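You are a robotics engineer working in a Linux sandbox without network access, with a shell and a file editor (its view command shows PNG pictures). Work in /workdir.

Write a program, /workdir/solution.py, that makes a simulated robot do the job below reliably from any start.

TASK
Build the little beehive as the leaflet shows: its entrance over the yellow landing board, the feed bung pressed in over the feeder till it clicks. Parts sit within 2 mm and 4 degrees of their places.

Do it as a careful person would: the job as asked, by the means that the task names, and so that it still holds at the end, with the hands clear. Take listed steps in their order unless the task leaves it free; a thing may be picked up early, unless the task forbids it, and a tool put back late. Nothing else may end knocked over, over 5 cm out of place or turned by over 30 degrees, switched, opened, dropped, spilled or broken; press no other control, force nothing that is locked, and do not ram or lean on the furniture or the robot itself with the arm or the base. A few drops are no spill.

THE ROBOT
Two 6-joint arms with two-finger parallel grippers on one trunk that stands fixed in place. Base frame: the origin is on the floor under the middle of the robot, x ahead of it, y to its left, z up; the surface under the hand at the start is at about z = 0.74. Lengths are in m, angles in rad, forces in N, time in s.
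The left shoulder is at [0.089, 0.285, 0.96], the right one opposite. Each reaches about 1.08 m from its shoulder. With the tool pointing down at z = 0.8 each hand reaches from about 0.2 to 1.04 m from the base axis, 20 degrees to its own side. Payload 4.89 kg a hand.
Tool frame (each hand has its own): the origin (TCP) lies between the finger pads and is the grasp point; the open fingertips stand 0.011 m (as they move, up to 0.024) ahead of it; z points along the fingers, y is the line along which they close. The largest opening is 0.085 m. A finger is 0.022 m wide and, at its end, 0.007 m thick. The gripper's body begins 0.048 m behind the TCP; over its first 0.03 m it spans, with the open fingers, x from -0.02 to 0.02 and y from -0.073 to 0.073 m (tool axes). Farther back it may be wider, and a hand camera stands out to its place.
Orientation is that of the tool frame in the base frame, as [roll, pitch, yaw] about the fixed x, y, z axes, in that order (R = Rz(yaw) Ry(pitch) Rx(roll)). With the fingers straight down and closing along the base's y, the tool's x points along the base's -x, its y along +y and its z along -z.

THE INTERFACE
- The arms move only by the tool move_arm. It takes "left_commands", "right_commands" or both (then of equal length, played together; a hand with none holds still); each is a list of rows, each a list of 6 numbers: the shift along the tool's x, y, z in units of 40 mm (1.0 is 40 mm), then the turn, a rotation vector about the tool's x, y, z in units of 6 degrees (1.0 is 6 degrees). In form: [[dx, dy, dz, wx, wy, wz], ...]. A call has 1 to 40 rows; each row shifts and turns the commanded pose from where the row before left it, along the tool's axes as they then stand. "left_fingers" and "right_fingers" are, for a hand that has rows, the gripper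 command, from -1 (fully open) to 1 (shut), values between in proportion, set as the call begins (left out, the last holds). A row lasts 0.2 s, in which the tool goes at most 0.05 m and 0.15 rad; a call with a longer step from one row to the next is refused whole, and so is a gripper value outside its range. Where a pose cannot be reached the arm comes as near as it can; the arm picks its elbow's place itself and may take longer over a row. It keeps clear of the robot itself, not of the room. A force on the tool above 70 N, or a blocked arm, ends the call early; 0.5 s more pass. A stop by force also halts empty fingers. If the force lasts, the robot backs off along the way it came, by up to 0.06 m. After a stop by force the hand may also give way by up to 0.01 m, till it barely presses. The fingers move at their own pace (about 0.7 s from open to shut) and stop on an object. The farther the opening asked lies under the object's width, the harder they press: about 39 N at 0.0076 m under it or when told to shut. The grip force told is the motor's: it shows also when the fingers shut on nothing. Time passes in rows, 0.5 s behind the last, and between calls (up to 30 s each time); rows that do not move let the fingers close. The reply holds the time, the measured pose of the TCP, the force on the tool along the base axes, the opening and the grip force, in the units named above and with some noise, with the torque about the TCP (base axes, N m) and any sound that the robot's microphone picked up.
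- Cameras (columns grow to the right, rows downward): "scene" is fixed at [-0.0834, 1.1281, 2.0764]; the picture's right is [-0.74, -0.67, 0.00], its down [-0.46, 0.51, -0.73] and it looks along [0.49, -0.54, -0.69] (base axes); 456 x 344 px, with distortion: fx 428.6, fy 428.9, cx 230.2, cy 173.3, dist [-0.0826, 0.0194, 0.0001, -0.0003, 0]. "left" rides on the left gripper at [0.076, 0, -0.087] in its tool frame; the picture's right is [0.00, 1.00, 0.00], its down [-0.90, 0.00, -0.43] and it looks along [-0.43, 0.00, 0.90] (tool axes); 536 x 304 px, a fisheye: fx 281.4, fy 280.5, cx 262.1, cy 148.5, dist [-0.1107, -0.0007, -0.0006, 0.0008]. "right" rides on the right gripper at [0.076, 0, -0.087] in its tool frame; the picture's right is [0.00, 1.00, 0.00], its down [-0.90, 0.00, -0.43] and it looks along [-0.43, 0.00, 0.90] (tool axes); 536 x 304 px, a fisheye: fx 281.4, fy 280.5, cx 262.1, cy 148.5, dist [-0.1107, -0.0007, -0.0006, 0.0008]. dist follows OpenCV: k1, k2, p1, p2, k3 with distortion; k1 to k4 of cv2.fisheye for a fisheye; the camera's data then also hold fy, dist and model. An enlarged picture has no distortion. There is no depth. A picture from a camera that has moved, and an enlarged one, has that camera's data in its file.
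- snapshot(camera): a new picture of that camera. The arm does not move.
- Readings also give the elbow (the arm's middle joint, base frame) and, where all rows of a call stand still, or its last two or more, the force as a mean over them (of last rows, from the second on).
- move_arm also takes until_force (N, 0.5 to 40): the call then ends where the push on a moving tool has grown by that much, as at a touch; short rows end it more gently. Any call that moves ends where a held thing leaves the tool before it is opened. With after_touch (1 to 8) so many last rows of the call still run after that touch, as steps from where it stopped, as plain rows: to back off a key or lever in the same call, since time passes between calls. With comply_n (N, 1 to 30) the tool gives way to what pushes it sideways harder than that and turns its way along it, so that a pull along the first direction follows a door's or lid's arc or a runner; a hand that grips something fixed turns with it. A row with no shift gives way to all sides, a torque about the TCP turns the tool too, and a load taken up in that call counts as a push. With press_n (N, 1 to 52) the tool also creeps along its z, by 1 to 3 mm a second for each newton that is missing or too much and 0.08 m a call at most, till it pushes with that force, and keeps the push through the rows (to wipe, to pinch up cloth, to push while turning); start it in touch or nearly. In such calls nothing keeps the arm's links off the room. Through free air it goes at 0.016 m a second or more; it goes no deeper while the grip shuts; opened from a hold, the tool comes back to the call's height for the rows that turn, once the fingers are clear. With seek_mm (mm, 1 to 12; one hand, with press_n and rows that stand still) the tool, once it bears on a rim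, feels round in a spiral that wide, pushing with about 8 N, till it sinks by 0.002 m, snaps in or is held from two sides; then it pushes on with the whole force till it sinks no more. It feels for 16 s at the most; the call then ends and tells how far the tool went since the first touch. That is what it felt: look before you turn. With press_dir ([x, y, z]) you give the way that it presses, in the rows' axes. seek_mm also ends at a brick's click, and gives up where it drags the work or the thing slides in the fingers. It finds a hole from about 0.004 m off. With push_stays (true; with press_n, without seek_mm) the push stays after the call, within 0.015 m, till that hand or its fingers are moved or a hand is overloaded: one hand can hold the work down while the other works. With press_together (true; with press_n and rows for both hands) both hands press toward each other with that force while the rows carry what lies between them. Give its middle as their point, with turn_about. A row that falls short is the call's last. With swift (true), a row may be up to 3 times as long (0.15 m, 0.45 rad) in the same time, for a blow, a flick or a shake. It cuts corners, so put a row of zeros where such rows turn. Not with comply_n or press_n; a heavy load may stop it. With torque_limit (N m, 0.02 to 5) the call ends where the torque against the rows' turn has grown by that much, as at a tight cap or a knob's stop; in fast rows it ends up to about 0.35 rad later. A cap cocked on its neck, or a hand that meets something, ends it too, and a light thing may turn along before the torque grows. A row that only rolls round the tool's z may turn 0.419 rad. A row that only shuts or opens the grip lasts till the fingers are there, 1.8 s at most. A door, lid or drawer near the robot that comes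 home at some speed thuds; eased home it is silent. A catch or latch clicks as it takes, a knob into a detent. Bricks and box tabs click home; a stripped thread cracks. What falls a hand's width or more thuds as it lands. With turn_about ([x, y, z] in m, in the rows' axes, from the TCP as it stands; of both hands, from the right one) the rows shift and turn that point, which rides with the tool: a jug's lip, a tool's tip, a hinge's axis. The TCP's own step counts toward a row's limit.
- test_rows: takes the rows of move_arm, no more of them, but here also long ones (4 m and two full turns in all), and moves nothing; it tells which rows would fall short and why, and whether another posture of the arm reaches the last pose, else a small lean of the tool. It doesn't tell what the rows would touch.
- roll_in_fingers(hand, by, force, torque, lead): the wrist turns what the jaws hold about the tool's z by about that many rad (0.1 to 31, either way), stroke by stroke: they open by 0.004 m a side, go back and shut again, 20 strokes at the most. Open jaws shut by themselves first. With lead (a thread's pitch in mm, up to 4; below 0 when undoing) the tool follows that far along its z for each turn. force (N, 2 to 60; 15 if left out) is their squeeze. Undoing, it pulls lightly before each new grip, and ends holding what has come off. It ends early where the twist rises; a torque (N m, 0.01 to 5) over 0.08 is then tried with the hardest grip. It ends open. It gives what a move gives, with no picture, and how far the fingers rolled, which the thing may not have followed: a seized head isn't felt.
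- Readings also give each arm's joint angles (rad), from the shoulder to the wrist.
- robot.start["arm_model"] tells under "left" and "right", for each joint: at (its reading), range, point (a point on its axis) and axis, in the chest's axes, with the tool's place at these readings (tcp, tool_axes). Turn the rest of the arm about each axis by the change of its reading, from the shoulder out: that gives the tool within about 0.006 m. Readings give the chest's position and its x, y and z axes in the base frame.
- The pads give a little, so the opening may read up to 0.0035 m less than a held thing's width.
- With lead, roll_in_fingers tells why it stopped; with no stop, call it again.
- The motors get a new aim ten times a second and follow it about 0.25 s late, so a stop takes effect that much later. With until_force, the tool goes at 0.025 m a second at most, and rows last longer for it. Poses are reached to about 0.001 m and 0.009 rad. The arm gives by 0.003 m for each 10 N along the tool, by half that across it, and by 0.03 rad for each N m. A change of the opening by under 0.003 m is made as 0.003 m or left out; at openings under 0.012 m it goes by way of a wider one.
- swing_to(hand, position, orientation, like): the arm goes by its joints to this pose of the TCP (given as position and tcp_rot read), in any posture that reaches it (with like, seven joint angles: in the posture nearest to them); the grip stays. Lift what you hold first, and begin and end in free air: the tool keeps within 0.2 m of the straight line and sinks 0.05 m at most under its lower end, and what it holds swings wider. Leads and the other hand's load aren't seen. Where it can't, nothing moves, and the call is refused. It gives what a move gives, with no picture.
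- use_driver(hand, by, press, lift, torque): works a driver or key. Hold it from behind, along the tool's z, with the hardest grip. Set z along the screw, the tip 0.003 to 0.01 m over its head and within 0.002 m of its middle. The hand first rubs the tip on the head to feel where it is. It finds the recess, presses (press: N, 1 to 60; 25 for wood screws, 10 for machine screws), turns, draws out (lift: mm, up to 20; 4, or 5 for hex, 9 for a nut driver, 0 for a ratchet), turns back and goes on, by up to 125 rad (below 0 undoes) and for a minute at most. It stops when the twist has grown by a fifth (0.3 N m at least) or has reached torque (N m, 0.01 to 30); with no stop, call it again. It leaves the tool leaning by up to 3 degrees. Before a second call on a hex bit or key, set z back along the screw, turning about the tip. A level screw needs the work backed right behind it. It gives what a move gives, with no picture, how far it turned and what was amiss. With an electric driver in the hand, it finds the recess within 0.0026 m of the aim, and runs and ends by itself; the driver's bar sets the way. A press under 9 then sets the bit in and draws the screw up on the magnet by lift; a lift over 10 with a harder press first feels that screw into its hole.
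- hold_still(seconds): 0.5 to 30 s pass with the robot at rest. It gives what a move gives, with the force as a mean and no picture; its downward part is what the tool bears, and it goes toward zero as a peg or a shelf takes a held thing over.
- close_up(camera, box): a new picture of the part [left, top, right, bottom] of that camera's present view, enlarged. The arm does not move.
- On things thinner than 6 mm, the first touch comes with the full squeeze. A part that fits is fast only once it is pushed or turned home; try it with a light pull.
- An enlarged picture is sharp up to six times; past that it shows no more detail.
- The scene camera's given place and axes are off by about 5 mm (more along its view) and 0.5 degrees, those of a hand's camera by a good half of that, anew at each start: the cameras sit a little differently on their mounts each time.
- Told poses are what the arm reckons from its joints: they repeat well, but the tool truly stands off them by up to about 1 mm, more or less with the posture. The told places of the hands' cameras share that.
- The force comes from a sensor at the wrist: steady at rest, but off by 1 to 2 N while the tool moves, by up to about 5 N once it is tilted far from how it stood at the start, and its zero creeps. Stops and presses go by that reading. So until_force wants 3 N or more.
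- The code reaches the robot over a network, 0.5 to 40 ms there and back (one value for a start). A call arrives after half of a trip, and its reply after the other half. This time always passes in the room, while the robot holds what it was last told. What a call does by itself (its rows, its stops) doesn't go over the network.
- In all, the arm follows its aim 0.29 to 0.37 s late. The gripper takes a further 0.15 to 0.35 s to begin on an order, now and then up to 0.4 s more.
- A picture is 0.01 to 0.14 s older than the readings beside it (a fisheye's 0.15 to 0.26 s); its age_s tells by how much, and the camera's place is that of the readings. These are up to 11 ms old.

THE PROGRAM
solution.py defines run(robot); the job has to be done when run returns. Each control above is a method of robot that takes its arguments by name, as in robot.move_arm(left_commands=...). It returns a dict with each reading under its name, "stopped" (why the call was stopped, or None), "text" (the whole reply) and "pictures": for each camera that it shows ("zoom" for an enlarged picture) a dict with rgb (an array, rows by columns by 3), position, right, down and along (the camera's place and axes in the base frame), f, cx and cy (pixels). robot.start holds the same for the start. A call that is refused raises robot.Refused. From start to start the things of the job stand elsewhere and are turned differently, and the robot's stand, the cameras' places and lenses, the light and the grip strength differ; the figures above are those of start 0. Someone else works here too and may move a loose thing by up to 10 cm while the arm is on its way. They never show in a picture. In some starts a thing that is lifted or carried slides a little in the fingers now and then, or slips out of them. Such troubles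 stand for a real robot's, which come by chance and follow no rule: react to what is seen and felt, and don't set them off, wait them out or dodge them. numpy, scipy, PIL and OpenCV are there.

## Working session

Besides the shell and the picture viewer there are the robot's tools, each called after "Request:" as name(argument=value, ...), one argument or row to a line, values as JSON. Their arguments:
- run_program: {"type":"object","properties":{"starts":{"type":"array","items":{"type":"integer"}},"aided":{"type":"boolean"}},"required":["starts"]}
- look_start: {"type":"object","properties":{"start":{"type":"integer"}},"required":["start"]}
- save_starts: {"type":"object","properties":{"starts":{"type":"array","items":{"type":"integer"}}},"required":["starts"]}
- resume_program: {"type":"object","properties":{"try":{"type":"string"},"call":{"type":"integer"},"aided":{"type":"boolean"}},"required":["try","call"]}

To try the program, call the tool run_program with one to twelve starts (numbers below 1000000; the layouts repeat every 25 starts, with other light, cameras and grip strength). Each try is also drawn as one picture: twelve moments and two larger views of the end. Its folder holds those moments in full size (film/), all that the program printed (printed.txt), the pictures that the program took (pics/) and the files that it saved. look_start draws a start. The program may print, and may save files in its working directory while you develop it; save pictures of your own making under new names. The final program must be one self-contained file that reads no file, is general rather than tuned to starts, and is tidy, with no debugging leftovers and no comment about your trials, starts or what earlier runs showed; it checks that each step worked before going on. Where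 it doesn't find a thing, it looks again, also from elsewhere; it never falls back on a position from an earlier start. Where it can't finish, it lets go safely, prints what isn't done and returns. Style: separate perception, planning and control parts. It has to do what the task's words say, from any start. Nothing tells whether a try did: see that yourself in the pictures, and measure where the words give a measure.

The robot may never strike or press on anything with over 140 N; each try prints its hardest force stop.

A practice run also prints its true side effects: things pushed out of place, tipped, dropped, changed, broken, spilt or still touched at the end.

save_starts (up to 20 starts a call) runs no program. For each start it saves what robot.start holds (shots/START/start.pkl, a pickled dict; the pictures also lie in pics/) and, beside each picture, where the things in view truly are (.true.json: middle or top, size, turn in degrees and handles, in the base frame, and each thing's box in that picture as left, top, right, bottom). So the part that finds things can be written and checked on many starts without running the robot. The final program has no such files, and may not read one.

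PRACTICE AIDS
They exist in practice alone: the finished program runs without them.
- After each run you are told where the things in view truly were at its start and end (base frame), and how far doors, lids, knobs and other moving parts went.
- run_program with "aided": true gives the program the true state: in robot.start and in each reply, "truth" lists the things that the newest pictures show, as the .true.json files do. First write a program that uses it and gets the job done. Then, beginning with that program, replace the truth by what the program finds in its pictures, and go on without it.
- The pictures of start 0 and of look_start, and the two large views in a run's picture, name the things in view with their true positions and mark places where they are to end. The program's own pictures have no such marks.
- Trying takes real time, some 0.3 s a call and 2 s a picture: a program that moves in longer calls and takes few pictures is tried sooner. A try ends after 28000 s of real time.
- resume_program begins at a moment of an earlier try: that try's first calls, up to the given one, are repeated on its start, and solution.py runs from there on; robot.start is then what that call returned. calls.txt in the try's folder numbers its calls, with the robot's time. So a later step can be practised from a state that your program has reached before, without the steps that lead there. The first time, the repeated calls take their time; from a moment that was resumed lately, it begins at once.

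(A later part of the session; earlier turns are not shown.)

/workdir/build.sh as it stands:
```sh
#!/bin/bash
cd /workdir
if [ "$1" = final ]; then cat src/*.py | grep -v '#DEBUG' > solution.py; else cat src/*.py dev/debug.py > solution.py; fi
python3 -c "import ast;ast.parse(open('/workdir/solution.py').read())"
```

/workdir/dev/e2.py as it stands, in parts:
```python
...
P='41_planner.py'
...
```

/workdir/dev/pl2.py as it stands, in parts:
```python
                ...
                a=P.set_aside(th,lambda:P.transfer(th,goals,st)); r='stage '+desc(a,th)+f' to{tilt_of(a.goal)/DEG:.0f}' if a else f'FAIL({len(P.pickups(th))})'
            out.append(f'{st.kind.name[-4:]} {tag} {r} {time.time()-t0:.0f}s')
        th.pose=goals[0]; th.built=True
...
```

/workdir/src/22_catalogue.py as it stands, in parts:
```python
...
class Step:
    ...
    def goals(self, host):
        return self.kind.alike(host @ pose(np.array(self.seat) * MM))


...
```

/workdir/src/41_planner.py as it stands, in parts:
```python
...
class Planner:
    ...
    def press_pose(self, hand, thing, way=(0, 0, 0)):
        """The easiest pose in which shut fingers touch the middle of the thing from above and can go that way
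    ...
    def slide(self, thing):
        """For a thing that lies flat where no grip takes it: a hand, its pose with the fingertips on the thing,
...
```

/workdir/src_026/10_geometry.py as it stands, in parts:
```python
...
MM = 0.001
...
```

```bash
cd /workdir; cat src/32_scene.py src/31_search.py src/33_hold.py; cat dev/debug.py dev/pl.py; nproc
```

```text
# ======================================================================================
# Perception: where everything is
# ======================================================================================

WORK_AREA = np.array([0.54, -0.68]), np.array([1.2, 0.68])
BACK_AREA = np.array([0.9, -0.5]), np.array([1.18, 0.5])
TABLE_RIM, WALL_BEYOND_TABLE = 0.035, 0.1
CLEAR_MATCH, PLAIN_MATCH, GOOD_MATCH, FAIR_MATCH, POOR_MATCH = 0.33, 0.26, 0.22, 0.135, 0.1
FALL_REACH = 0.12


class Thing:
    """A part or an obstacle. A part is `loose` until it is `built` into the hive. A `lost` thing has to be
    looked for; `misses` counts how often that was so, and `trail` is where it was last known to be.
    A `faint` one was seen only badly and from afar."""

    def __init__(self, kind, place=None):
        self.kind, self.shape, self.pose = kind, copy.copy(kind.shape), place
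        self.built, self.lost, self.faint = False, place is None, False
        self.misses, self.trail = 0, None

    def lose(self):
        self.lost, self.misses = True, self.misses + 1
        self.trail = self.pose if self.trail is None else self.trail

    @property
    def least_match(self):
        """The match that confirms it where it is expected. A thing that keeps getting lost just shows badly."""
        return max(FAIR_MATCH - 0.02 * self.misses, 0.08)

    @property
    def least_new_match(self):
        """The match that close pictures have to give where it is not expected."""
        return self.least_match + 0.08

    @property
    def loose(self):
        return bool(self.kind.grips) and not self.built


def match(shape, place, views):
    """How well the pictures show the shape at this pose; GOOD_MATCH or more where they do."""
    return edge_quality(shape, place, views) * np.sqrt(colour_match(shape, place, views))


def is_there(shape, place, views, least):
    """Whether close pictures show a thing at a pose where it is expected, with at least that match.
    What glare and deep shade do to its colours and edges is forgiven."""
    edges = max(edge_quality(shape, place, views, spread * MM) for spread in (0.5, 1.3))
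    return edges * np.sqrt(max(colour_match(shape, place, views), 0.25)) > least


def fit_resting(kind, shape, start, views, leeway=STANDING):
    """Fits a part that rests on the table or on something. One that doesn't stand upright may also lean."""
    spin = 0.001 if kind.turns == ROUND else 1
    if leans(start):
        hinge = unit(np.cross(UP, start[:3, 2]))
        axes = np.c_[hinge, np.cross(UP, hinge), UP]
        return fit_pose(shape, start, views, leeway_of((7, 7, 5), (12, 5 * spin, 8)), axes=axes)
    return fit_pose(shape, start, views, leeway * [1, 1, 1, 1, 1, spin], start[:3, 3])


def fit_askew(kind, shape, start, views):
    """Fits a part of which it isn't known what it rests on."""
    spin = 0.01 if kind.turns == ROUND else 5
    return fit_pose(shape, start, views, leeway_of((5, 5, 6), (7, 7, spin)), axes=start[:3, :3])


def plainest(shape, places, views):
    """The match and the pose of the first of the places, unless a later one shows clearly better."""
    best = (-np.inf, None)
    for place in places:
        quality = match(shape, place, views)
        if quality > 1.07 * best[0] + 0.025:
            best = (quality, place)
    return best


def refit(kind, shape, start, views):
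    """Fits a resting part near where it was or else a little way off. Returns the match and the pose."""
    places = [fit_resting(kind, shape, start, views, leeway) for leeway in (STANDING_NEAR, STANDING)]
    return plainest(shape, places, views)


def spun(shape, place, angle):
    """The pose turned about the upright through the shape's middle, or through its origin if it stands."""
    pivot = apply(place, shape.centre) if leans(place) else place[:3, 3]
    return nudged(place, np.array([0, 0, 0, 0, 0, angle]), pivot)


def fits_near(kind, shape, guess, views, ways=None):
    """Matches and poses of a resting part fitted near the guess, spun in so many ways, or in two if that matters."""
    angles = np.linspace(0, 2 * np.pi, ways or (2 if kind.turns == 1 else 1), endpoint=False)
    places = [fit_resting(kind, shape, spun(shape, guess, angle), views) for angle in angles if views]
    return [(match(shape, place, views), place) for place in places]


def fits_tipped(shape, upright, views):
    """Matches and poses of a board or a frame that has tipped about its foot, by any angle."""
    axes, fits = rot_z(np.arctan2(-upright[0, 1], upright[1, 1])), []
    heights = {0.011, max(0.011, height_over_table(shape, upright) - 0.011)}
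    for lean, slid, height in itertools.product(np.arange(-108, 109, 12) * DEG, (-0.012, 0.012), heights):
        start = pose(upright[:3, 3] + slid * axes[:, 0], axes @ rot_y(lean))
        start = shifted(start, (height - height_over_table(shape, start)) * UP)
        place = fit_pose(shape, start, views, leeway_of((14, 8, 13), (2, 7, 4)), axes=axes)
        fits.append((match(shape, place, views), place))
    return fits


def stands_in(rack, shape, place):
    return (tilt_of(place) < 10 * DEG and gap(RACK, rack.pose, shape, place) < MM
            and height_over_table(shape, place) < 12 * MM)


def clearest(views, shape, place, count=3):
    """The views that show most of the shape, and from the most nearly above."""
    corners = apply(place, shape.corners)
    ranked = sorted(views, key=lambda view: view.slant(corners.mean(0)) - view.sees(corners, skip=shape).mean())
    return [view for view in ranked[:count] if view.sees(corners, skip=shape).any()]


def calibrate_cameras(views):
    """Learns how the hands' cameras sit and how they see the table, from pictures of the whole table."""
    for hand in HANDS:
        own = [view for view in views if view.hand == hand]
        locate_camera(own)
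        own[0].source.table_tone = table_tone(own)
    overlay, standing = Overlay(views, *WORK_AREA), []
    for kind in (HIVE_BODY, HIVE_ROOF, CROWN_BOARD, HIVE_FLOOR, FRAME_RACK):
        shape = FULL_RACK if kind is FRAME_RACK else kind.shape
        guesses = overlay.candidates(shape, kind.rests[0], np.arange(0, 360 / kind.turns, 5) * DEG, 6)
        free = [guess for guess in guesses if all(gap(shape, guess, *other) > -0.01 for other in standing)]
        standing += [[shape, guess] for guess in free[:1]]
    aim_cameras(standing, views)


class Scene:
    """The things on the table as last seen, the table's outline and the wall on the right."""

    def __init__(self):
        self.things = []
        self.table = None
        self.wall_y = -np.inf

    def of(self, kind):
        return [thing for thing in self.things if thing.kind is kind]

    @property
    def known(self):
        return [thing for thing in self.things if thing.built or not thing.lost]

    def veil(self, views, without=()):
        """Tells the views what may hide something in them."""
        for view in views:
            view.hidden = view.hidden[:1] + [(thing.shape, thing.pose) for thing in self.known if thing not in without]
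        return views

    @property
    def missing(self):
        return [thing for thing in self.things if thing.lost and thing.kind.grips]

    def is_free(self, shape, place, overlap=4 * MM):
        return all(gap(shape, place, other.shape, other.pose, 0) > -overlap
                   for other in self.known if other.shape is not shape)

    def is_borne(self, shape, place):
        """Whether the table or a thing is close under the shape."""
        return height_over_table(shape, place) < 10 * MM or not self.is_free(shape, shifted(place, -8 * MM * UP), 0)

    def fallen(self, shape, place):
        """Where the shape lands if it drops straight down."""
        while height_over_table(shape, place) > MM and self.is_free(shape, shifted(place, -MM * UP), 0.8 * MM):
            place = shifted(place, -MM * UP)
        return place

    def landing_heights(self, shape, trail):
        """The heights over the table at which the shape may have come to lie near the trail."""
        starts = [shifted(trail, [x, y, 0]) for x, y in itertools.product((-0.02, 0, 0.02), repeat=2)]
        heights = [height_over_table(shape, self.fallen(shape, s)) for s in starts if self.is_free(shape, s)]
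        for other in self.known:
            corners = apply(other.pose, other.shape.corners)
            if np.linalg.norm((corners.mean(0) - trail[:3, 3])[:2]) < FALL_REACH + other.shape.radius:
                heights.append(corners[:, 2].max() - TABLE_Z)
        kept = [0.0]
        for height in sorted(heights):
            kept += [height] if kept[-1] + 5 * MM < height < height_over_table(shape, trail) + 0.03 else []
        return kept

    def guesses(self, kind, shape, overlay, rest, count):
        """Free poses at which the overlay shows something like the shape, lying like `rest`:
        up to `count` over the table and up to two beyond what is known of it."""
        turns = 1 if leans(rest) else kind.turns
        yaws = np.arange(0, 1 if turns == ROUND else 360 / turns, 5) * DEG
        found = overlay.candidates(shape, rest, yaws, 15 * count)
        for side, most in ((True, count), (False, 2)):
            yield from itertools.islice((place for place in found if self.over_table(shape, place) == side
                                         and self.is_free(shape, place) and self.is_borne(shape, place)), most)

    def search(self, kind, shape, overlay, rests, count=4):
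        """How well the overlay's views show the shape at the best pose, and that pose. For each way to rest,
        about `count` likely places are tried. What seems to be beyond the table counts half."""
        best = (0.0, None)
        for rest in rests:
            for guess in self.guesses(kind, shape, overlay, rest, count):
                for quality, place in fits_near(kind, shape, guess, clearest(overlay.views, shape, guess)):
                    best = max(best, (quality if self.over_table(shape, place) else quality / 2, place), key=first)
                if best[0] > CLEAR_MATCH:
                    break
        return best

    def search_fallen(self, thing, views, trail):
        """How well close pictures show a thing that may have landed anyhow near the trail, and its pose."""
        kind, shape = thing.kind, thing.shape
        middle, straight_down = apply(trail, shape.centre)[:2], self.fallen(shape, trail)
        overlay = Overlay(self.veil(views, [thing]), middle - FALL_REACH, middle + FALL_REACH, masked=False)

        def batches():
            yield fits_near(kind, shape, straight_down, views) + fits_at(0.0, kind.rests + kind.tumbles)
            if kind.tips:
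                yield fits_tipped(shape, straight_down, views)
            heights = self.landing_heights(shape, trail)
            yield from (fits_at(height, kind.rests + kind.tumbles) for height in heights[1:])
            if kind.tips:
                yield from (fits_at(height, tipped(shape, Y, (22, 45, 67))) for height in heights)

        def fits_at(height, rests):
            guesses = (self.guesses(kind, shape, overlay, lying(shape, rest[:3, :3], height), 2) for rest in rests)
            return [fit for guess in itertools.chain(*guesses) for fit in fits_near(kind, shape, guess, views)]

        fits = []
        for batch in batches():
            fits = sorted(fits + [fit for fit in batch if self.is_free(shape, fit[1], 8 * MM)], key=first, reverse=True)
            if fits and fits[0][0] > CLEAR_MATCH:
                break
        if fits and leans(fits[0][1]):
            fits = sorted(fits + fits_near(kind, shape, fits[0][1], views, 4), key=first, reverse=True)
        places = [place for _, place in fits[:3]] or [straight_down]
        dbg(f'  fallen {kind.name}', np.round([q for q, _ in fits[:6]], 2)) #DEBUG
        return plainest(shape, places[:1] + [fit_askew(kind, shape, place, views) for place in places], views)

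    def update(self, thing, views, may_have_moved=False):
        """Fits a resting thing anew, and searches around if it may have moved. Tells whether it was found."""
        kind, shape = thing.kind, thing.shape
        quality, place = refit(kind, shape, thing.pose, self.veil(views))
        if may_have_moved and quality < CLEAR_MATCH:
            if thing.misses:
                other, elsewhere = self.search_fallen(thing, views, shifted(thing.pose, 5 * MM * UP))
            else:
                middle = apply(thing.pose, shape.centre)[:2]
                overlay = Overlay(self.veil(views, [thing]), middle - FALL_REACH, middle + FALL_REACH)
                other, elsewhere = self.search(kind, shape, overlay, kind.rests + kind.tumbles)
            if other > max(1.15 * quality, thing.least_new_match):
                turned = [elsewhere] if leans(elsewhere) else kind.alike(elsewhere)
                quality, place = other, min(turned, key=lambda p: turn_between(p, thing.pose))
        dbg_fit('update', thing, place, views, quality) #DEBUG
        if quality > thing.least_match:
            self.shift(thing, place)
        return quality > thing.least_match

    def shift(self, thing, place):
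        """Takes the thing's new pose over, also for what is built together with it."""
        change = place @ inverse(thing.pose)
        for other in self.things:
            if other is thing or (other.built and thing.built):
                other.pose = change @ other.pose

    def take_stock(self, views):
        """Finds the things in pictures of the whole table. Tells whether that worked."""
        self.things, self.table = [], None
        calibrate_cameras(self.veil(views))
        overlay = Overlay(views, *WORK_AREA)
        self.things = [Thing(kind) for kind in (HIVE_BODY, HIVE_ROOF, CROWN_BOARD, HIVE_FLOOR)]
        for thing in self.things:
            self.locate(thing, overlay, count=2)
        self.veil(views)
        quality, rack = self.search(FRAME_RACK, FULL_RACK, overlay, FRAME_RACK.rests)
        if quality < FAIR_MATCH:
            self.things = []
            return False
        self.things.append(Thing(FRAME_RACK, rack))
        self.things += [Thing(kind, rack @ pose([x * MM, 0, RACK_BED * MM])) for kind, x in RACK_SLOTS]
        self.table = self._table_outline(overlay)
        for kind in (FONDANT_FEEDER, MESH_SCREEN, FEED_BUNG, CELL_PLUG, ENTRANCE_SLIDE, BUNG_BLOCK):
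            self.things.append(Thing(kind))
            self.locate(self.things[-1], overlay, count=3 if kind is ENTRANCE_SLIDE else 6)
        feet = Overlay(views, *BACK_AREA, 0.23).candidates(LEAFLET_FOOT, np.eye(4), np.arange(-20, 21, 2) * DEG, 6)
        self.things += [Thing(LEAFLET_STAND, foot) for foot in feet if self.is_free(LEAFLET, foot)][:1]
        self.table = self._table_outline(overlay)
        self.wall_y = self.table[:, 0, 1].min() - WALL_BEYOND_TABLE
        return True

    def locate(self, thing, overlay, better_than=FAIR_MATCH, count=4):
        """Searches the overlay for a thing that stands by itself or, once it has been missed, lies anyhow."""
< truncated lines 294-466 >
...  """From 0 to 255, how strong an edge in that direction each cell of the plane has."""
        angle, (cosine, sine) = 2 * np.pi * direction / self.DIRECTIONS, self._edges[level]
        return cv2.addWeighted(cosine, -2 * np.cos(angle), sine, -2 * np.sin(angle), 0, dtype=cv2.CV_8U)

    def _template(self, shape, rest):
        eye = apply(inverse(rest), [0, 0, 50.0])
        points, tangents = shape.outline(eye)
        tangents = tangents @ rest[:3, :3].T
        level = np.flatnonzero(np.abs(tangents[:, 2]) < 0.7)
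        level = level[np.linspace(0, len(level) - 1, min(90, len(level))).astype(int)]
        edges = apply(rest, points[level]), np.arctan2(tangents[level, 1], tangents[level, 0])
        points, materials = shape.patches(eye)
        chosen = []
        for material in np.unique(materials):
            same = np.flatnonzero(materials == material)
            chosen.extend(same[np.linspace(0, len(same) - 1, int(2 * np.sqrt(len(same)))).astype(int)])
        return edges, (apply(rest, points[chosen]), materials[chosen])

    def _gather(self, maps, points):
        total = np.zeros(self.size, np.uint16)
        cells = np.clip(self.pad + np.round(points[:, :2] / self.CELL).astype(int), 0, 2 * self.pad)
        for image, (i, j) in zip(maps, cells):
            total += image[i:i + self.size[0], j:j + self.size[1]]
        return total.astype(np.float32)

    def candidates(self, shape, rest, yaws, count):
        """The likeliest poses of the shape, lying like `rest` (a pose over the table) but turned by any of yaws."""
        (edge_points, headings), (patch_points, materials) = self._template(shape, rest)
        edge_levels, patch_levels = (np.round(p[:, 2] / self.LEVEL).astype(int) for p in (edge_points, patch_points))
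        for level in np.unique(np.r_[edge_levels, patch_levels]):
            self._lay_out(level, np.unique(materials[patch_levels == level]))
        colours, edge = list(map(self.colour, patch_levels, materials)), functools.lru_cache(100)(self.edge)
        best, best_yaw = np.zeros(self.size, np.float32), np.zeros(self.size)
        for yaw in yaws:
            directions = np.round((headings + yaw) / np.pi * self.DIRECTIONS).astype(int) % self.DIRECTIONS
            turn = rot_z(yaw).T
            score = (self._gather(map(edge, edge_levels, directions), edge_points @ turn)
                     * self._gather(colours, patch_points @ turn))
            best_yaw[score > best] = yaw
            best = np.maximum(best, score)
        found = []
        while len(found) < count and best.any():
            i, j = np.unravel_index(best.argmax(), best.shape)
            found.append(flat_pose(*self.points_of([i + self.pad, j + self.pad]), best_yaw[i, j]) @ rest)
            best[max(0, i - 5):i + 6, max(0, j - 5):j + 6] = 0
        return found


# ======================================================================================
# Perception: how a thing sits in the fingers
# ======================================================================================

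AS_GRIPPED = leeway_of((2, 0.7, 0.1), (0.05, 0.05, 0.3))
GRIPPED_ASIDE = leeway_of((9, 2, 0.1), (0.05, 0.05, 2))
FIRM_IN_HAND = leeway_of((0.5, 0.5, 0.05), (0.8, 0.3, 0.3))
SLID_DOWN = leeway_of((0.5, 0.8, 9), (0.8, 2.5, 0.4))
LOOSE_IN_HAND = leeway_of((4, 1, 4), (1, 4, 0.5))
SLID_ANYHOW = leeway_of((14, 1.5, 12), (1.5, 18, 1))
IN_OTHER_HAND = leeway_of((5, 5, 2), (3, 3, 3))


def level_axes(tool):
    """Level across the fingers' closing line, level along it, and up."""
    closing = unit(tool[:3, 1] * [1, 1, 0])
    return np.c_[np.cross(closing, UP), closing, UP]


@dataclasses.dataclass
class Hold:
    """A thing in a hand: its pose in the tool's frame, the opening it gave, and where it came from.

    One picture tells badly how far off a thing is. It is `gauged` once it has been measured in the fingers while
    still standing at a known height; `bias` then leads from the pose that a picture suggests to the true one."""
    thing: Thing
    grip: Grip
    in_hand: np.ndarray
    opening: float
    origin: np.ndarray
    gauged: bool = False
    bias: np.ndarray = dataclasses.field(default_factory=lambda: np.eye(4))

    def gauge(self, tool, views):
        """Measures the thing just gripped, which still stands where it stood. Tells whether it is there."""
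        thing = self.thing
        if tilt_of(thing.pose) > 2 * DEG:
            return self.measure(tool, views)
        fits = [fit_pose(thing.shape, tool @ self.in_hand, views, leeway, tool[:3, 3], level_axes(tool))
                for leeway in (AS_GRIPPED, GRIPPED_ASIDE)]
        place = plainest(thing.shape, fits, views)[1]
        dbg_fit('grasped', thing, place, views, match(thing.shape, place, views), tool, self) #DEBUG
        self.in_hand, thing.pose, self.gauged = inverse(tool) @ place, place, True
        self.bias = self.in_hand @ inverse(self._fit(tool, place, views, LOOSE_IN_HAND)) @ tool
        dbg('    bias', (apply(self.bias, [0, 0, 0.02]) / MM - [0, 0, 20]).round(1), (rot_vector(self.bias[:3, :3]) / DEG).round(1)) #DEBUG
        return is_there(thing.shape, place, views, thing.least_match)

    def measure(self, tool, views):
        """Measures how the thing sits in the fingers now. Tells whether it was seen there."""
        shape, expected = self.thing.shape, tool @ inverse(self.bias) @ self.in_hand
        firm = self._fit(tool, expected, views, FIRM_IN_HAND)
        free = self._fit(tool, self._fit(tool, expected, views, SLID_ANYHOW), views, LOOSE_IN_HAND)
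        if self.gauged:
            lower = shifted(expected, -7 * MM * UP)
            slid = fit_pose(shape, lower, views, SLID_DOWN, self._pads(tool), level_axes(tool))
            quality, seen = plainest(shape, [firm, slid], views)
            if match(shape, free, views) > 1.3 * quality + 0.05:
                seen = free
            tag = 'held' + ''.join(' %.2f%s' % (match(shape, f, views), '*' * (f is seen)) for f in (firm, slid, free)) #DEBUG
            place = self._in_line(tool, tool @ self.bias @ inverse(tool) @ seen, views[0].eye)
        else:
            loose = self._fit(tool, expected, views, LOOSE_IN_HAND)
            place = seen = plainest(shape, [firm, loose, free], views)[1]
            tag = 'held' + ''.join(' %.2f%s' % (match(shape, f, views), '+' * (f is place)) for f in (firm, loose, free)) #DEBUG
        dbg_fit(tag, self.thing, place, views, match(shape, seen, views), tool, self) #DEBUG
        if not is_there(shape, seen, views, POOR_MATCH):
            return False
        self.in_hand, self.thing.pose = inverse(tool) @ place, place
        return True

    def _pads(self, tool):
        return apply(tool, [0, 0, fingertip_ahead(self.grip.width) - 6 * MM])

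    def _fit(self, tool, start, views, leeway):
        return fit_pose(self.thing.shape, start, views, leeway, self._pads(tool), tool[:3, :3])

    def _in_line(self, tool, place, eye):
        """The pose moved along the line of sight so as to take back most of any level shift between the pads.
        Things slide down in the fingers, not sideways."""
        pads, level = self._pads(tool), level_axes(tool)[:, 0]
        sideways = (apply(place @ inverse(tool @ self.in_hand), pads) - pads) @ level
        sight = unit(apply(place, self.thing.shape.centre) - eye)
        return shifted(place, -sight * sideways * (sight @ level) / ((sight @ level) ** 2 + 0.15))



# ---- debugging (dev builds only)
import os, pickle, time
_D={'n':0,'t0':time.time(),'robot':None,'truth':[],'seen':{}}
def dbg(*a):
    if _D['robot'] is None: return print(*a,flush=True)
    with open('log.txt','a') as f: print(*a,file=f)
class _Proxy:
    def __init__(s,r): s._r=r; s.start=r.start; s.Refused=r.Refused
    def __getattr__(s,n):
        def call(**k):
            o=getattr(s._r,n)(**k)
            if o.get('truth') and n in ('snapshot','close_up'):
                t=o['truth']; _D['truth']=t['things'] if isinstance(t,dict) and 'things' in t else t
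            if o.get('heard'): dbg('  SOUND',repr(o['heard']),o.get('clock'))
            return o
        return call
def dbg_start(robot):
    _D['robot']=robot; return _Proxy(robot)
def _overlay(view,items):
    im=np.ascontiguousarray(np.clip(view.rgb*(110/view.rgb.mean()),0,255).astype(np.uint8))
    k=2 if im.shape[0]<400 else 1
    im=cv2.resize(im,None,fx=k,fy=k,interpolation=cv2.INTER_CUBIC)
    for shape,place in items:
        p,_=shape.outline(apply(inverse(place),view.eye)); p=apply(place,p); p=p[view.sees(p,skip=shape)]
        for q in (view.project(p)+0.5)*k-0.5: cv2.circle(im,(int(q[0]*16),int(q[1]*16)),12,(0,255,0),-1,cv2.LINE_AA,4)
    return im
_NAMES={'floor':'hive floor','body':'hive body','feeder':'fondant feeder','roof':'hive roof','rack':'frame rack'}
def _true_error(thing,place,R):
    try:
        ts=[t for t in _D['truth'] if t['name']==_NAMES.get(thing.kind.name,thing.kind.name)]
        if not ts: return ''
        c=apply(place,thing.shape.centre); t=min(ts,key=lambda t:np.linalg.norm(t['centre']-c))
        return f" | err{(R.T@(c-t['centre'])/MM).round(1)} yaw {wrap(yaw_of(place)-t['yaw']*DEG,2*np.pi/thing.kind.turns)/DEG:.1f} tilt {t.get('tilt')}"
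    except Exception as e: return repr(e)
def dbg_fit(tag,thing,place,views,quality,tool=None,hold=None):
    if _D['robot'] is None: return
    _D['n']+=1; R=np.eye(3) if tool is None else tool[:3,:3]; c=thing.shape.centre
    d=R.T@(apply(place,c)-apply(thing.pose,c))/MM; r=R.T@rot_vector(place[:3,:3]@thing.pose[:3,:3].T)/DEG
    dbg(f"  #{_D['n']} {tag} {thing.kind.name} q{quality:.2f} d{d.round(1)} r{r.round(1)}"+_true_error(thing,place,R))
    cv2.imwrite(f"f{_D['n']:03d}.jpg",_overlay(views[0],[(thing.shape,place)])[:,:,::-1])
    v=views[0]
    pickle.dump(dict(told=v.told,focal=v.focal,middle=v.middle,model=v.model,dist=v.dist,jpg=cv2.imencode('.png',v.rgb)[1],hand=v.hand,tool=v.tool,opening=v.opening,mount=v.source.mount,tone=v.source.table_tone,truth=_D['truth'],
        tag=tag,hold=hold and dict(bias=hold.bias,width=hold.grip.width,in_hand=hold.in_hand),more=[dict(told=w.told,focal=w.focal,middle=w.middle,model=w.model,dist=w.dist,jpg=cv2.imencode('.png',w.rgb)[1],hand=w.hand,tool=w.tool,opening=w.opening) for w in views[1:]],
        kind=thing.kind.name,before=thing.pose,after=place,hidden=[(s.boxes,s.low,s.high,p) for s,p in v.hidden if s is not thing.shape]),open(f"f{_D['n']:03d}.pkl",'wb'))
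def dbg_call(arms,chunk,options):
    s=arms.state
    with open('moves.txt','a') as f:
        for h in chunk: print(s['clock'],h,len(chunk[h])-1,options,s[h+'_position'],'F',s[h+'_force'],s[h+'_ft_torque'],'w',s[h+'_opening'],s[h+'_grasp_force'],(s['stopped'] or '')[:110],s.get('heard') or '',file=f)
def dbg_scene(b):
    dbg('cams',*[np.r_[c.mount[:3,3]/MM,rot_vector(c.mount[:3,:3])/DEG].round(1) for c in b.arms.cameras.values()],len(b.scene.things),f"wall {b.scene.wall_y:.2f} real {time.time()-_D['t0']:.0f}")
_survey=Skills.survey
def _saving_survey(self):
    vs=_survey(self); _D['s']=_D.get('s',0)+1
    pickle.dump(dict(views=[{k:getattr(v,k) for k in 'focal middle model dist rgb hand tool opening'.split()} for v in vs],
        cams={h:(c.mount,c.table_tone) for h,c in self.arms.cameras.items()},things=[(t.kind.name,t.pose,t.built,t.lost) for t in self.scene.things],table=self.scene.table,site=self.planner.site),open(f"survey{_D['s']}.pkl",'wb'))
    return vs
Skills.survey=_saving_survey
from load import *
from dims import truth_pose,PARTS
import time
KN={'hive floor':HIVE_FLOOR,'hive body':HIVE_BODY,'mesh screen':MESH_SCREEN,'fondant feeder':FONDANT_FEEDER,'wax frame':WAX_FRAME,'division board':DIVISION_BOARD,'crown board':CROWN_BOARD,'hive roof':HIVE_ROOF,'feed bung':FEED_BUNG,'cell plug':CELL_PLUG,'entrance slide':ENTRANCE_SLIDE,'bung block':BUNG_BLOCK,'frame rack':FRAME_RACK}
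def scene_of(s):
    sc=Scene()
    for t in all_truth(s):
        if t['name'] in KN:
            k=KN[t['name']]; sc.things.append(Thing(k,truth_pose(t) if k.grips else flat_pose(*t['centre'][:2],t['yaw']*DEG)))
    c=np.vstack([apply(t.pose,t.shape.corners)[:,:2] for t in sc.things]); x0=c[:,0].min()-0.0
    sc.table=cv2.convexHull(np.float32([[x0,-0.66],[x0,0.55],[1.25,0.55],[1.25,-0.66]]))
    sc.wall_y=min(c[:,1].min()-0.2,-0.55)
    r=sc.of(HIVE_ROOF)[0]
    sc.things.append(Thing(LEAFLET_STAND,flat_pose(apply(r.pose,r.shape.corners)[:,0].max()+0.025,-0.35,0)))
    return sc
def desc(m,th):
    t=th.pose@m.grip.tool
    return f"{m.hand[0]}{np.degrees(np.arccos(-t[2,2])):.0f}:{m.cost:.1f}"+(f"d{m.drop/MM:.0f}" if m.drop else '')
def do(P,th,m,tag,out,step=None):
    a=shifted(th.pose@m.grip.tool,LIFT_OFF*UP); b=shifted(m.goal@m.grip.tool,((step.depth*MM+0.018)*UP+P.site[:3,:3]@np.multiply(step.stand_off,MM)) if step else LIFT_OFF*UP)
    r=Router(P,m.hand,m.grip.width,th,inverse(m.grip.tool)).route(a,b)
    out.append(f"{tag}{th.kind.name[:3]} {desc(m,th)}{'' if r else ' NOROUTE'}"); th.pose=m.goal
def sim(s):
    sc=scene_of(s); P=Planner(sc); out=[]
    miss=[k.name for k in KN.values() if not sc.of(k)]
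    fl=sc.of(HIVE_FLOOR)[0]
    pk=P.pickups(fl)
    if not pk or pk[0][0]>2.5:
        m=P.drag(fl)
        if m: out.append(f'dragfloor {desc(m,fl)} {distance(m.goal,fl.pose)/MM:.0f}'); fl.pose=m.goal
        else: out.append('NODRAG floor')
    P.site=P.choose_site()
    if P.site is None: return out+['NOSITE']
    out.append(f"site {P.site[:2,3].round(2)} {yaw_of(P.site)/DEG:.0f}")
    for th in P.in_the_way():
        m=P.set_aside(th)
        if m: do(P,th,m,'aside ',out); out[-1]+=str(th.pose[:2,3].round(2))
        else: out.append('NOASIDE '+th.kind.name); sc.things.remove(th)
    if P.site is not fl.pose:
        m=P.transfer(fl,[P.site])
        if m: do(P,fl,m,'',out)
        else: out.append('NOFLOOR'); fl.pose=P.site
    fl.built=True
    for st in STEPS:
        c=[t for t in sc.of(st.kind) if t.loose]
        if not c: continue
        th=c[0]; goals=st.kind.alike(sc.of(st.host)[0].pose@pose(np.array(st.seat)*MM))
        m=P.transfer(th,goals,st)
        if (not m or m.cost>4) and st.kind in (HIVE_BODY,HIVE_ROOF):
            d=P.drag(th)
            if d: out.append(f'drag({m and round(m.cost,1)}) {desc(d,th)} {distance(d.goal,th.pose)/MM:.0f}'); th.pose=d.goal; m=P.transfer(th,goals,st)
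            else: out.append('NODRAG')
        if not m and st.kind is ENTRANCE_SLIDE:
            h=P.hand_over(th,goals,st)
            if h: out.append('over '+desc(h[0],th)); th.pose=h[0].goal; m=h[1]
        if not m:
            a=P.set_aside(th,lambda:P.transfer(th,goals,st))
            if a: do(P,th,a,'stage ',out); m=P.transfer(th,goals,st)
        if m: do(P,th,m,'',out,st)
        else: out.append('FAIL '+st.kind.name); th.pose=goals[0]
        th.built=True
    return out+miss
if __name__=='__main__':
    for s in map(int,sys.argv[1:]):
        t0=time.time(); o=sim(s); print(s,f'{time.time()-t0:.0f}s',*o,sep=' | ',flush=True)
2
```

```bash
cd /workdir; ./build.sh; cd dev; export OMP_NUM_THREADS=1
python3 - <<'E'
import re
s=open('pl.py').read()
if 'PRESS' not in s:
    s=s.replace("""        else: out.append('FAIL '+st.kind.name); th.pose=goals[0]
""","""        else: out.append('FAIL '+st.kind.name); th.pose=goals[0]
        if st.clicks and m: out.append('PRESS '+('ok' if P.press_pose(m.hand,th) is not None else 'NONE'))
""")
    open('pl.py','w').write(s)
s=open('pl2.py').read()
if 'P.slide' not in s:
    s=s.replace("""            out.append(f'{st.kind.name[-4:]} {tag} {r}""","""            if r.startswith('FAIL'):
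                sl=P.slide(th); r+=' slide '+(f'{sl[0]} {(sl[2]/MM).round()}' if sl else 'NONE')
            out.append(f'{st.kind.name[-4:]} {tag} {r}""")
    open('pl2.py','w').write(s)
E
(timeout 500 python3 pl.py 0 1 2 3 4 5 6 7 > /tmp/pl_a.txt 2>&1 &) ; timeout 500 python3 pl2.py eder 0 1 2 3 4 5; sleep 5; grep -o '^[0-9]* | [0-9]*s\|PRESS [a-zA-Z]*\|FAIL[^|]*\|NO[A-Z]*' /tmp/pl_a.txt | tr '\n' ' '
```

```text
0 | eder 90h0x0 over r30:7.4 w38 2s | eder 90h0x1 FAIL(0) slide NONE 1s
1 | eder 90h0x0 over r30:7.3 w38 2s | eder 90h0x1 direct r45:8.7 0s
2 | eder 90h0x0 FAIL(0) slide right [20. 35.  0.] 2s | eder 90h0x1 FAIL(0) slide right [40.  0.  0.] 2s
3 | eder 90h0x0 over l30:6.6 w38 1s | eder 90h0x1 FAIL(0) slide left [40.  0.  0.] 1s
4 | eder 90h0x0 over l30:6.8 w38 4s | eder 90h0x1 direct l30:10.9 0s
5 | eder 90h0x0 over l30:9.1 w38 2s | eder 90h0x1 direct l45:8.1 0s
```

```bash
sleep 45; cat /tmp/pl_a.txt | cut -c1-600
```

```text
0 | 56s | site [0.72 0.08] -90 | aside fee r0:0.3[ 0.64 -0.45] | flo l10:2.0 | mes r0:0.8 | bod l0:0.4 | over l17:2.0 | ent r50:0.6 | div l0:0.0 | fee r0:0.6 | wax l0:2.5d8 | wax l0:1.4 | wax l0:3.4d12 | cro l0:0.0 | fee r0:1.3 | PRESS ok | cel l0:1.7 | roo r0:0.1
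1 | 36s | site [0.76 0.04] 0 | NOASIDE mesh screen | aside fee r0:0.0[ 0.87 -0.42] | flo l0:1.4 | bod l0:0.6 | over l17:1.8 | ent r50:0.4 | div l0:0.3 | fee r10:0.7 | wax l0:2.8d8 | wax l0:1.7 | wax l0:3.7d12 | cro r0:0.5 | fee r15:1.8 | PRESS ok | cel r0:1.3 | roo r15:0.9
```

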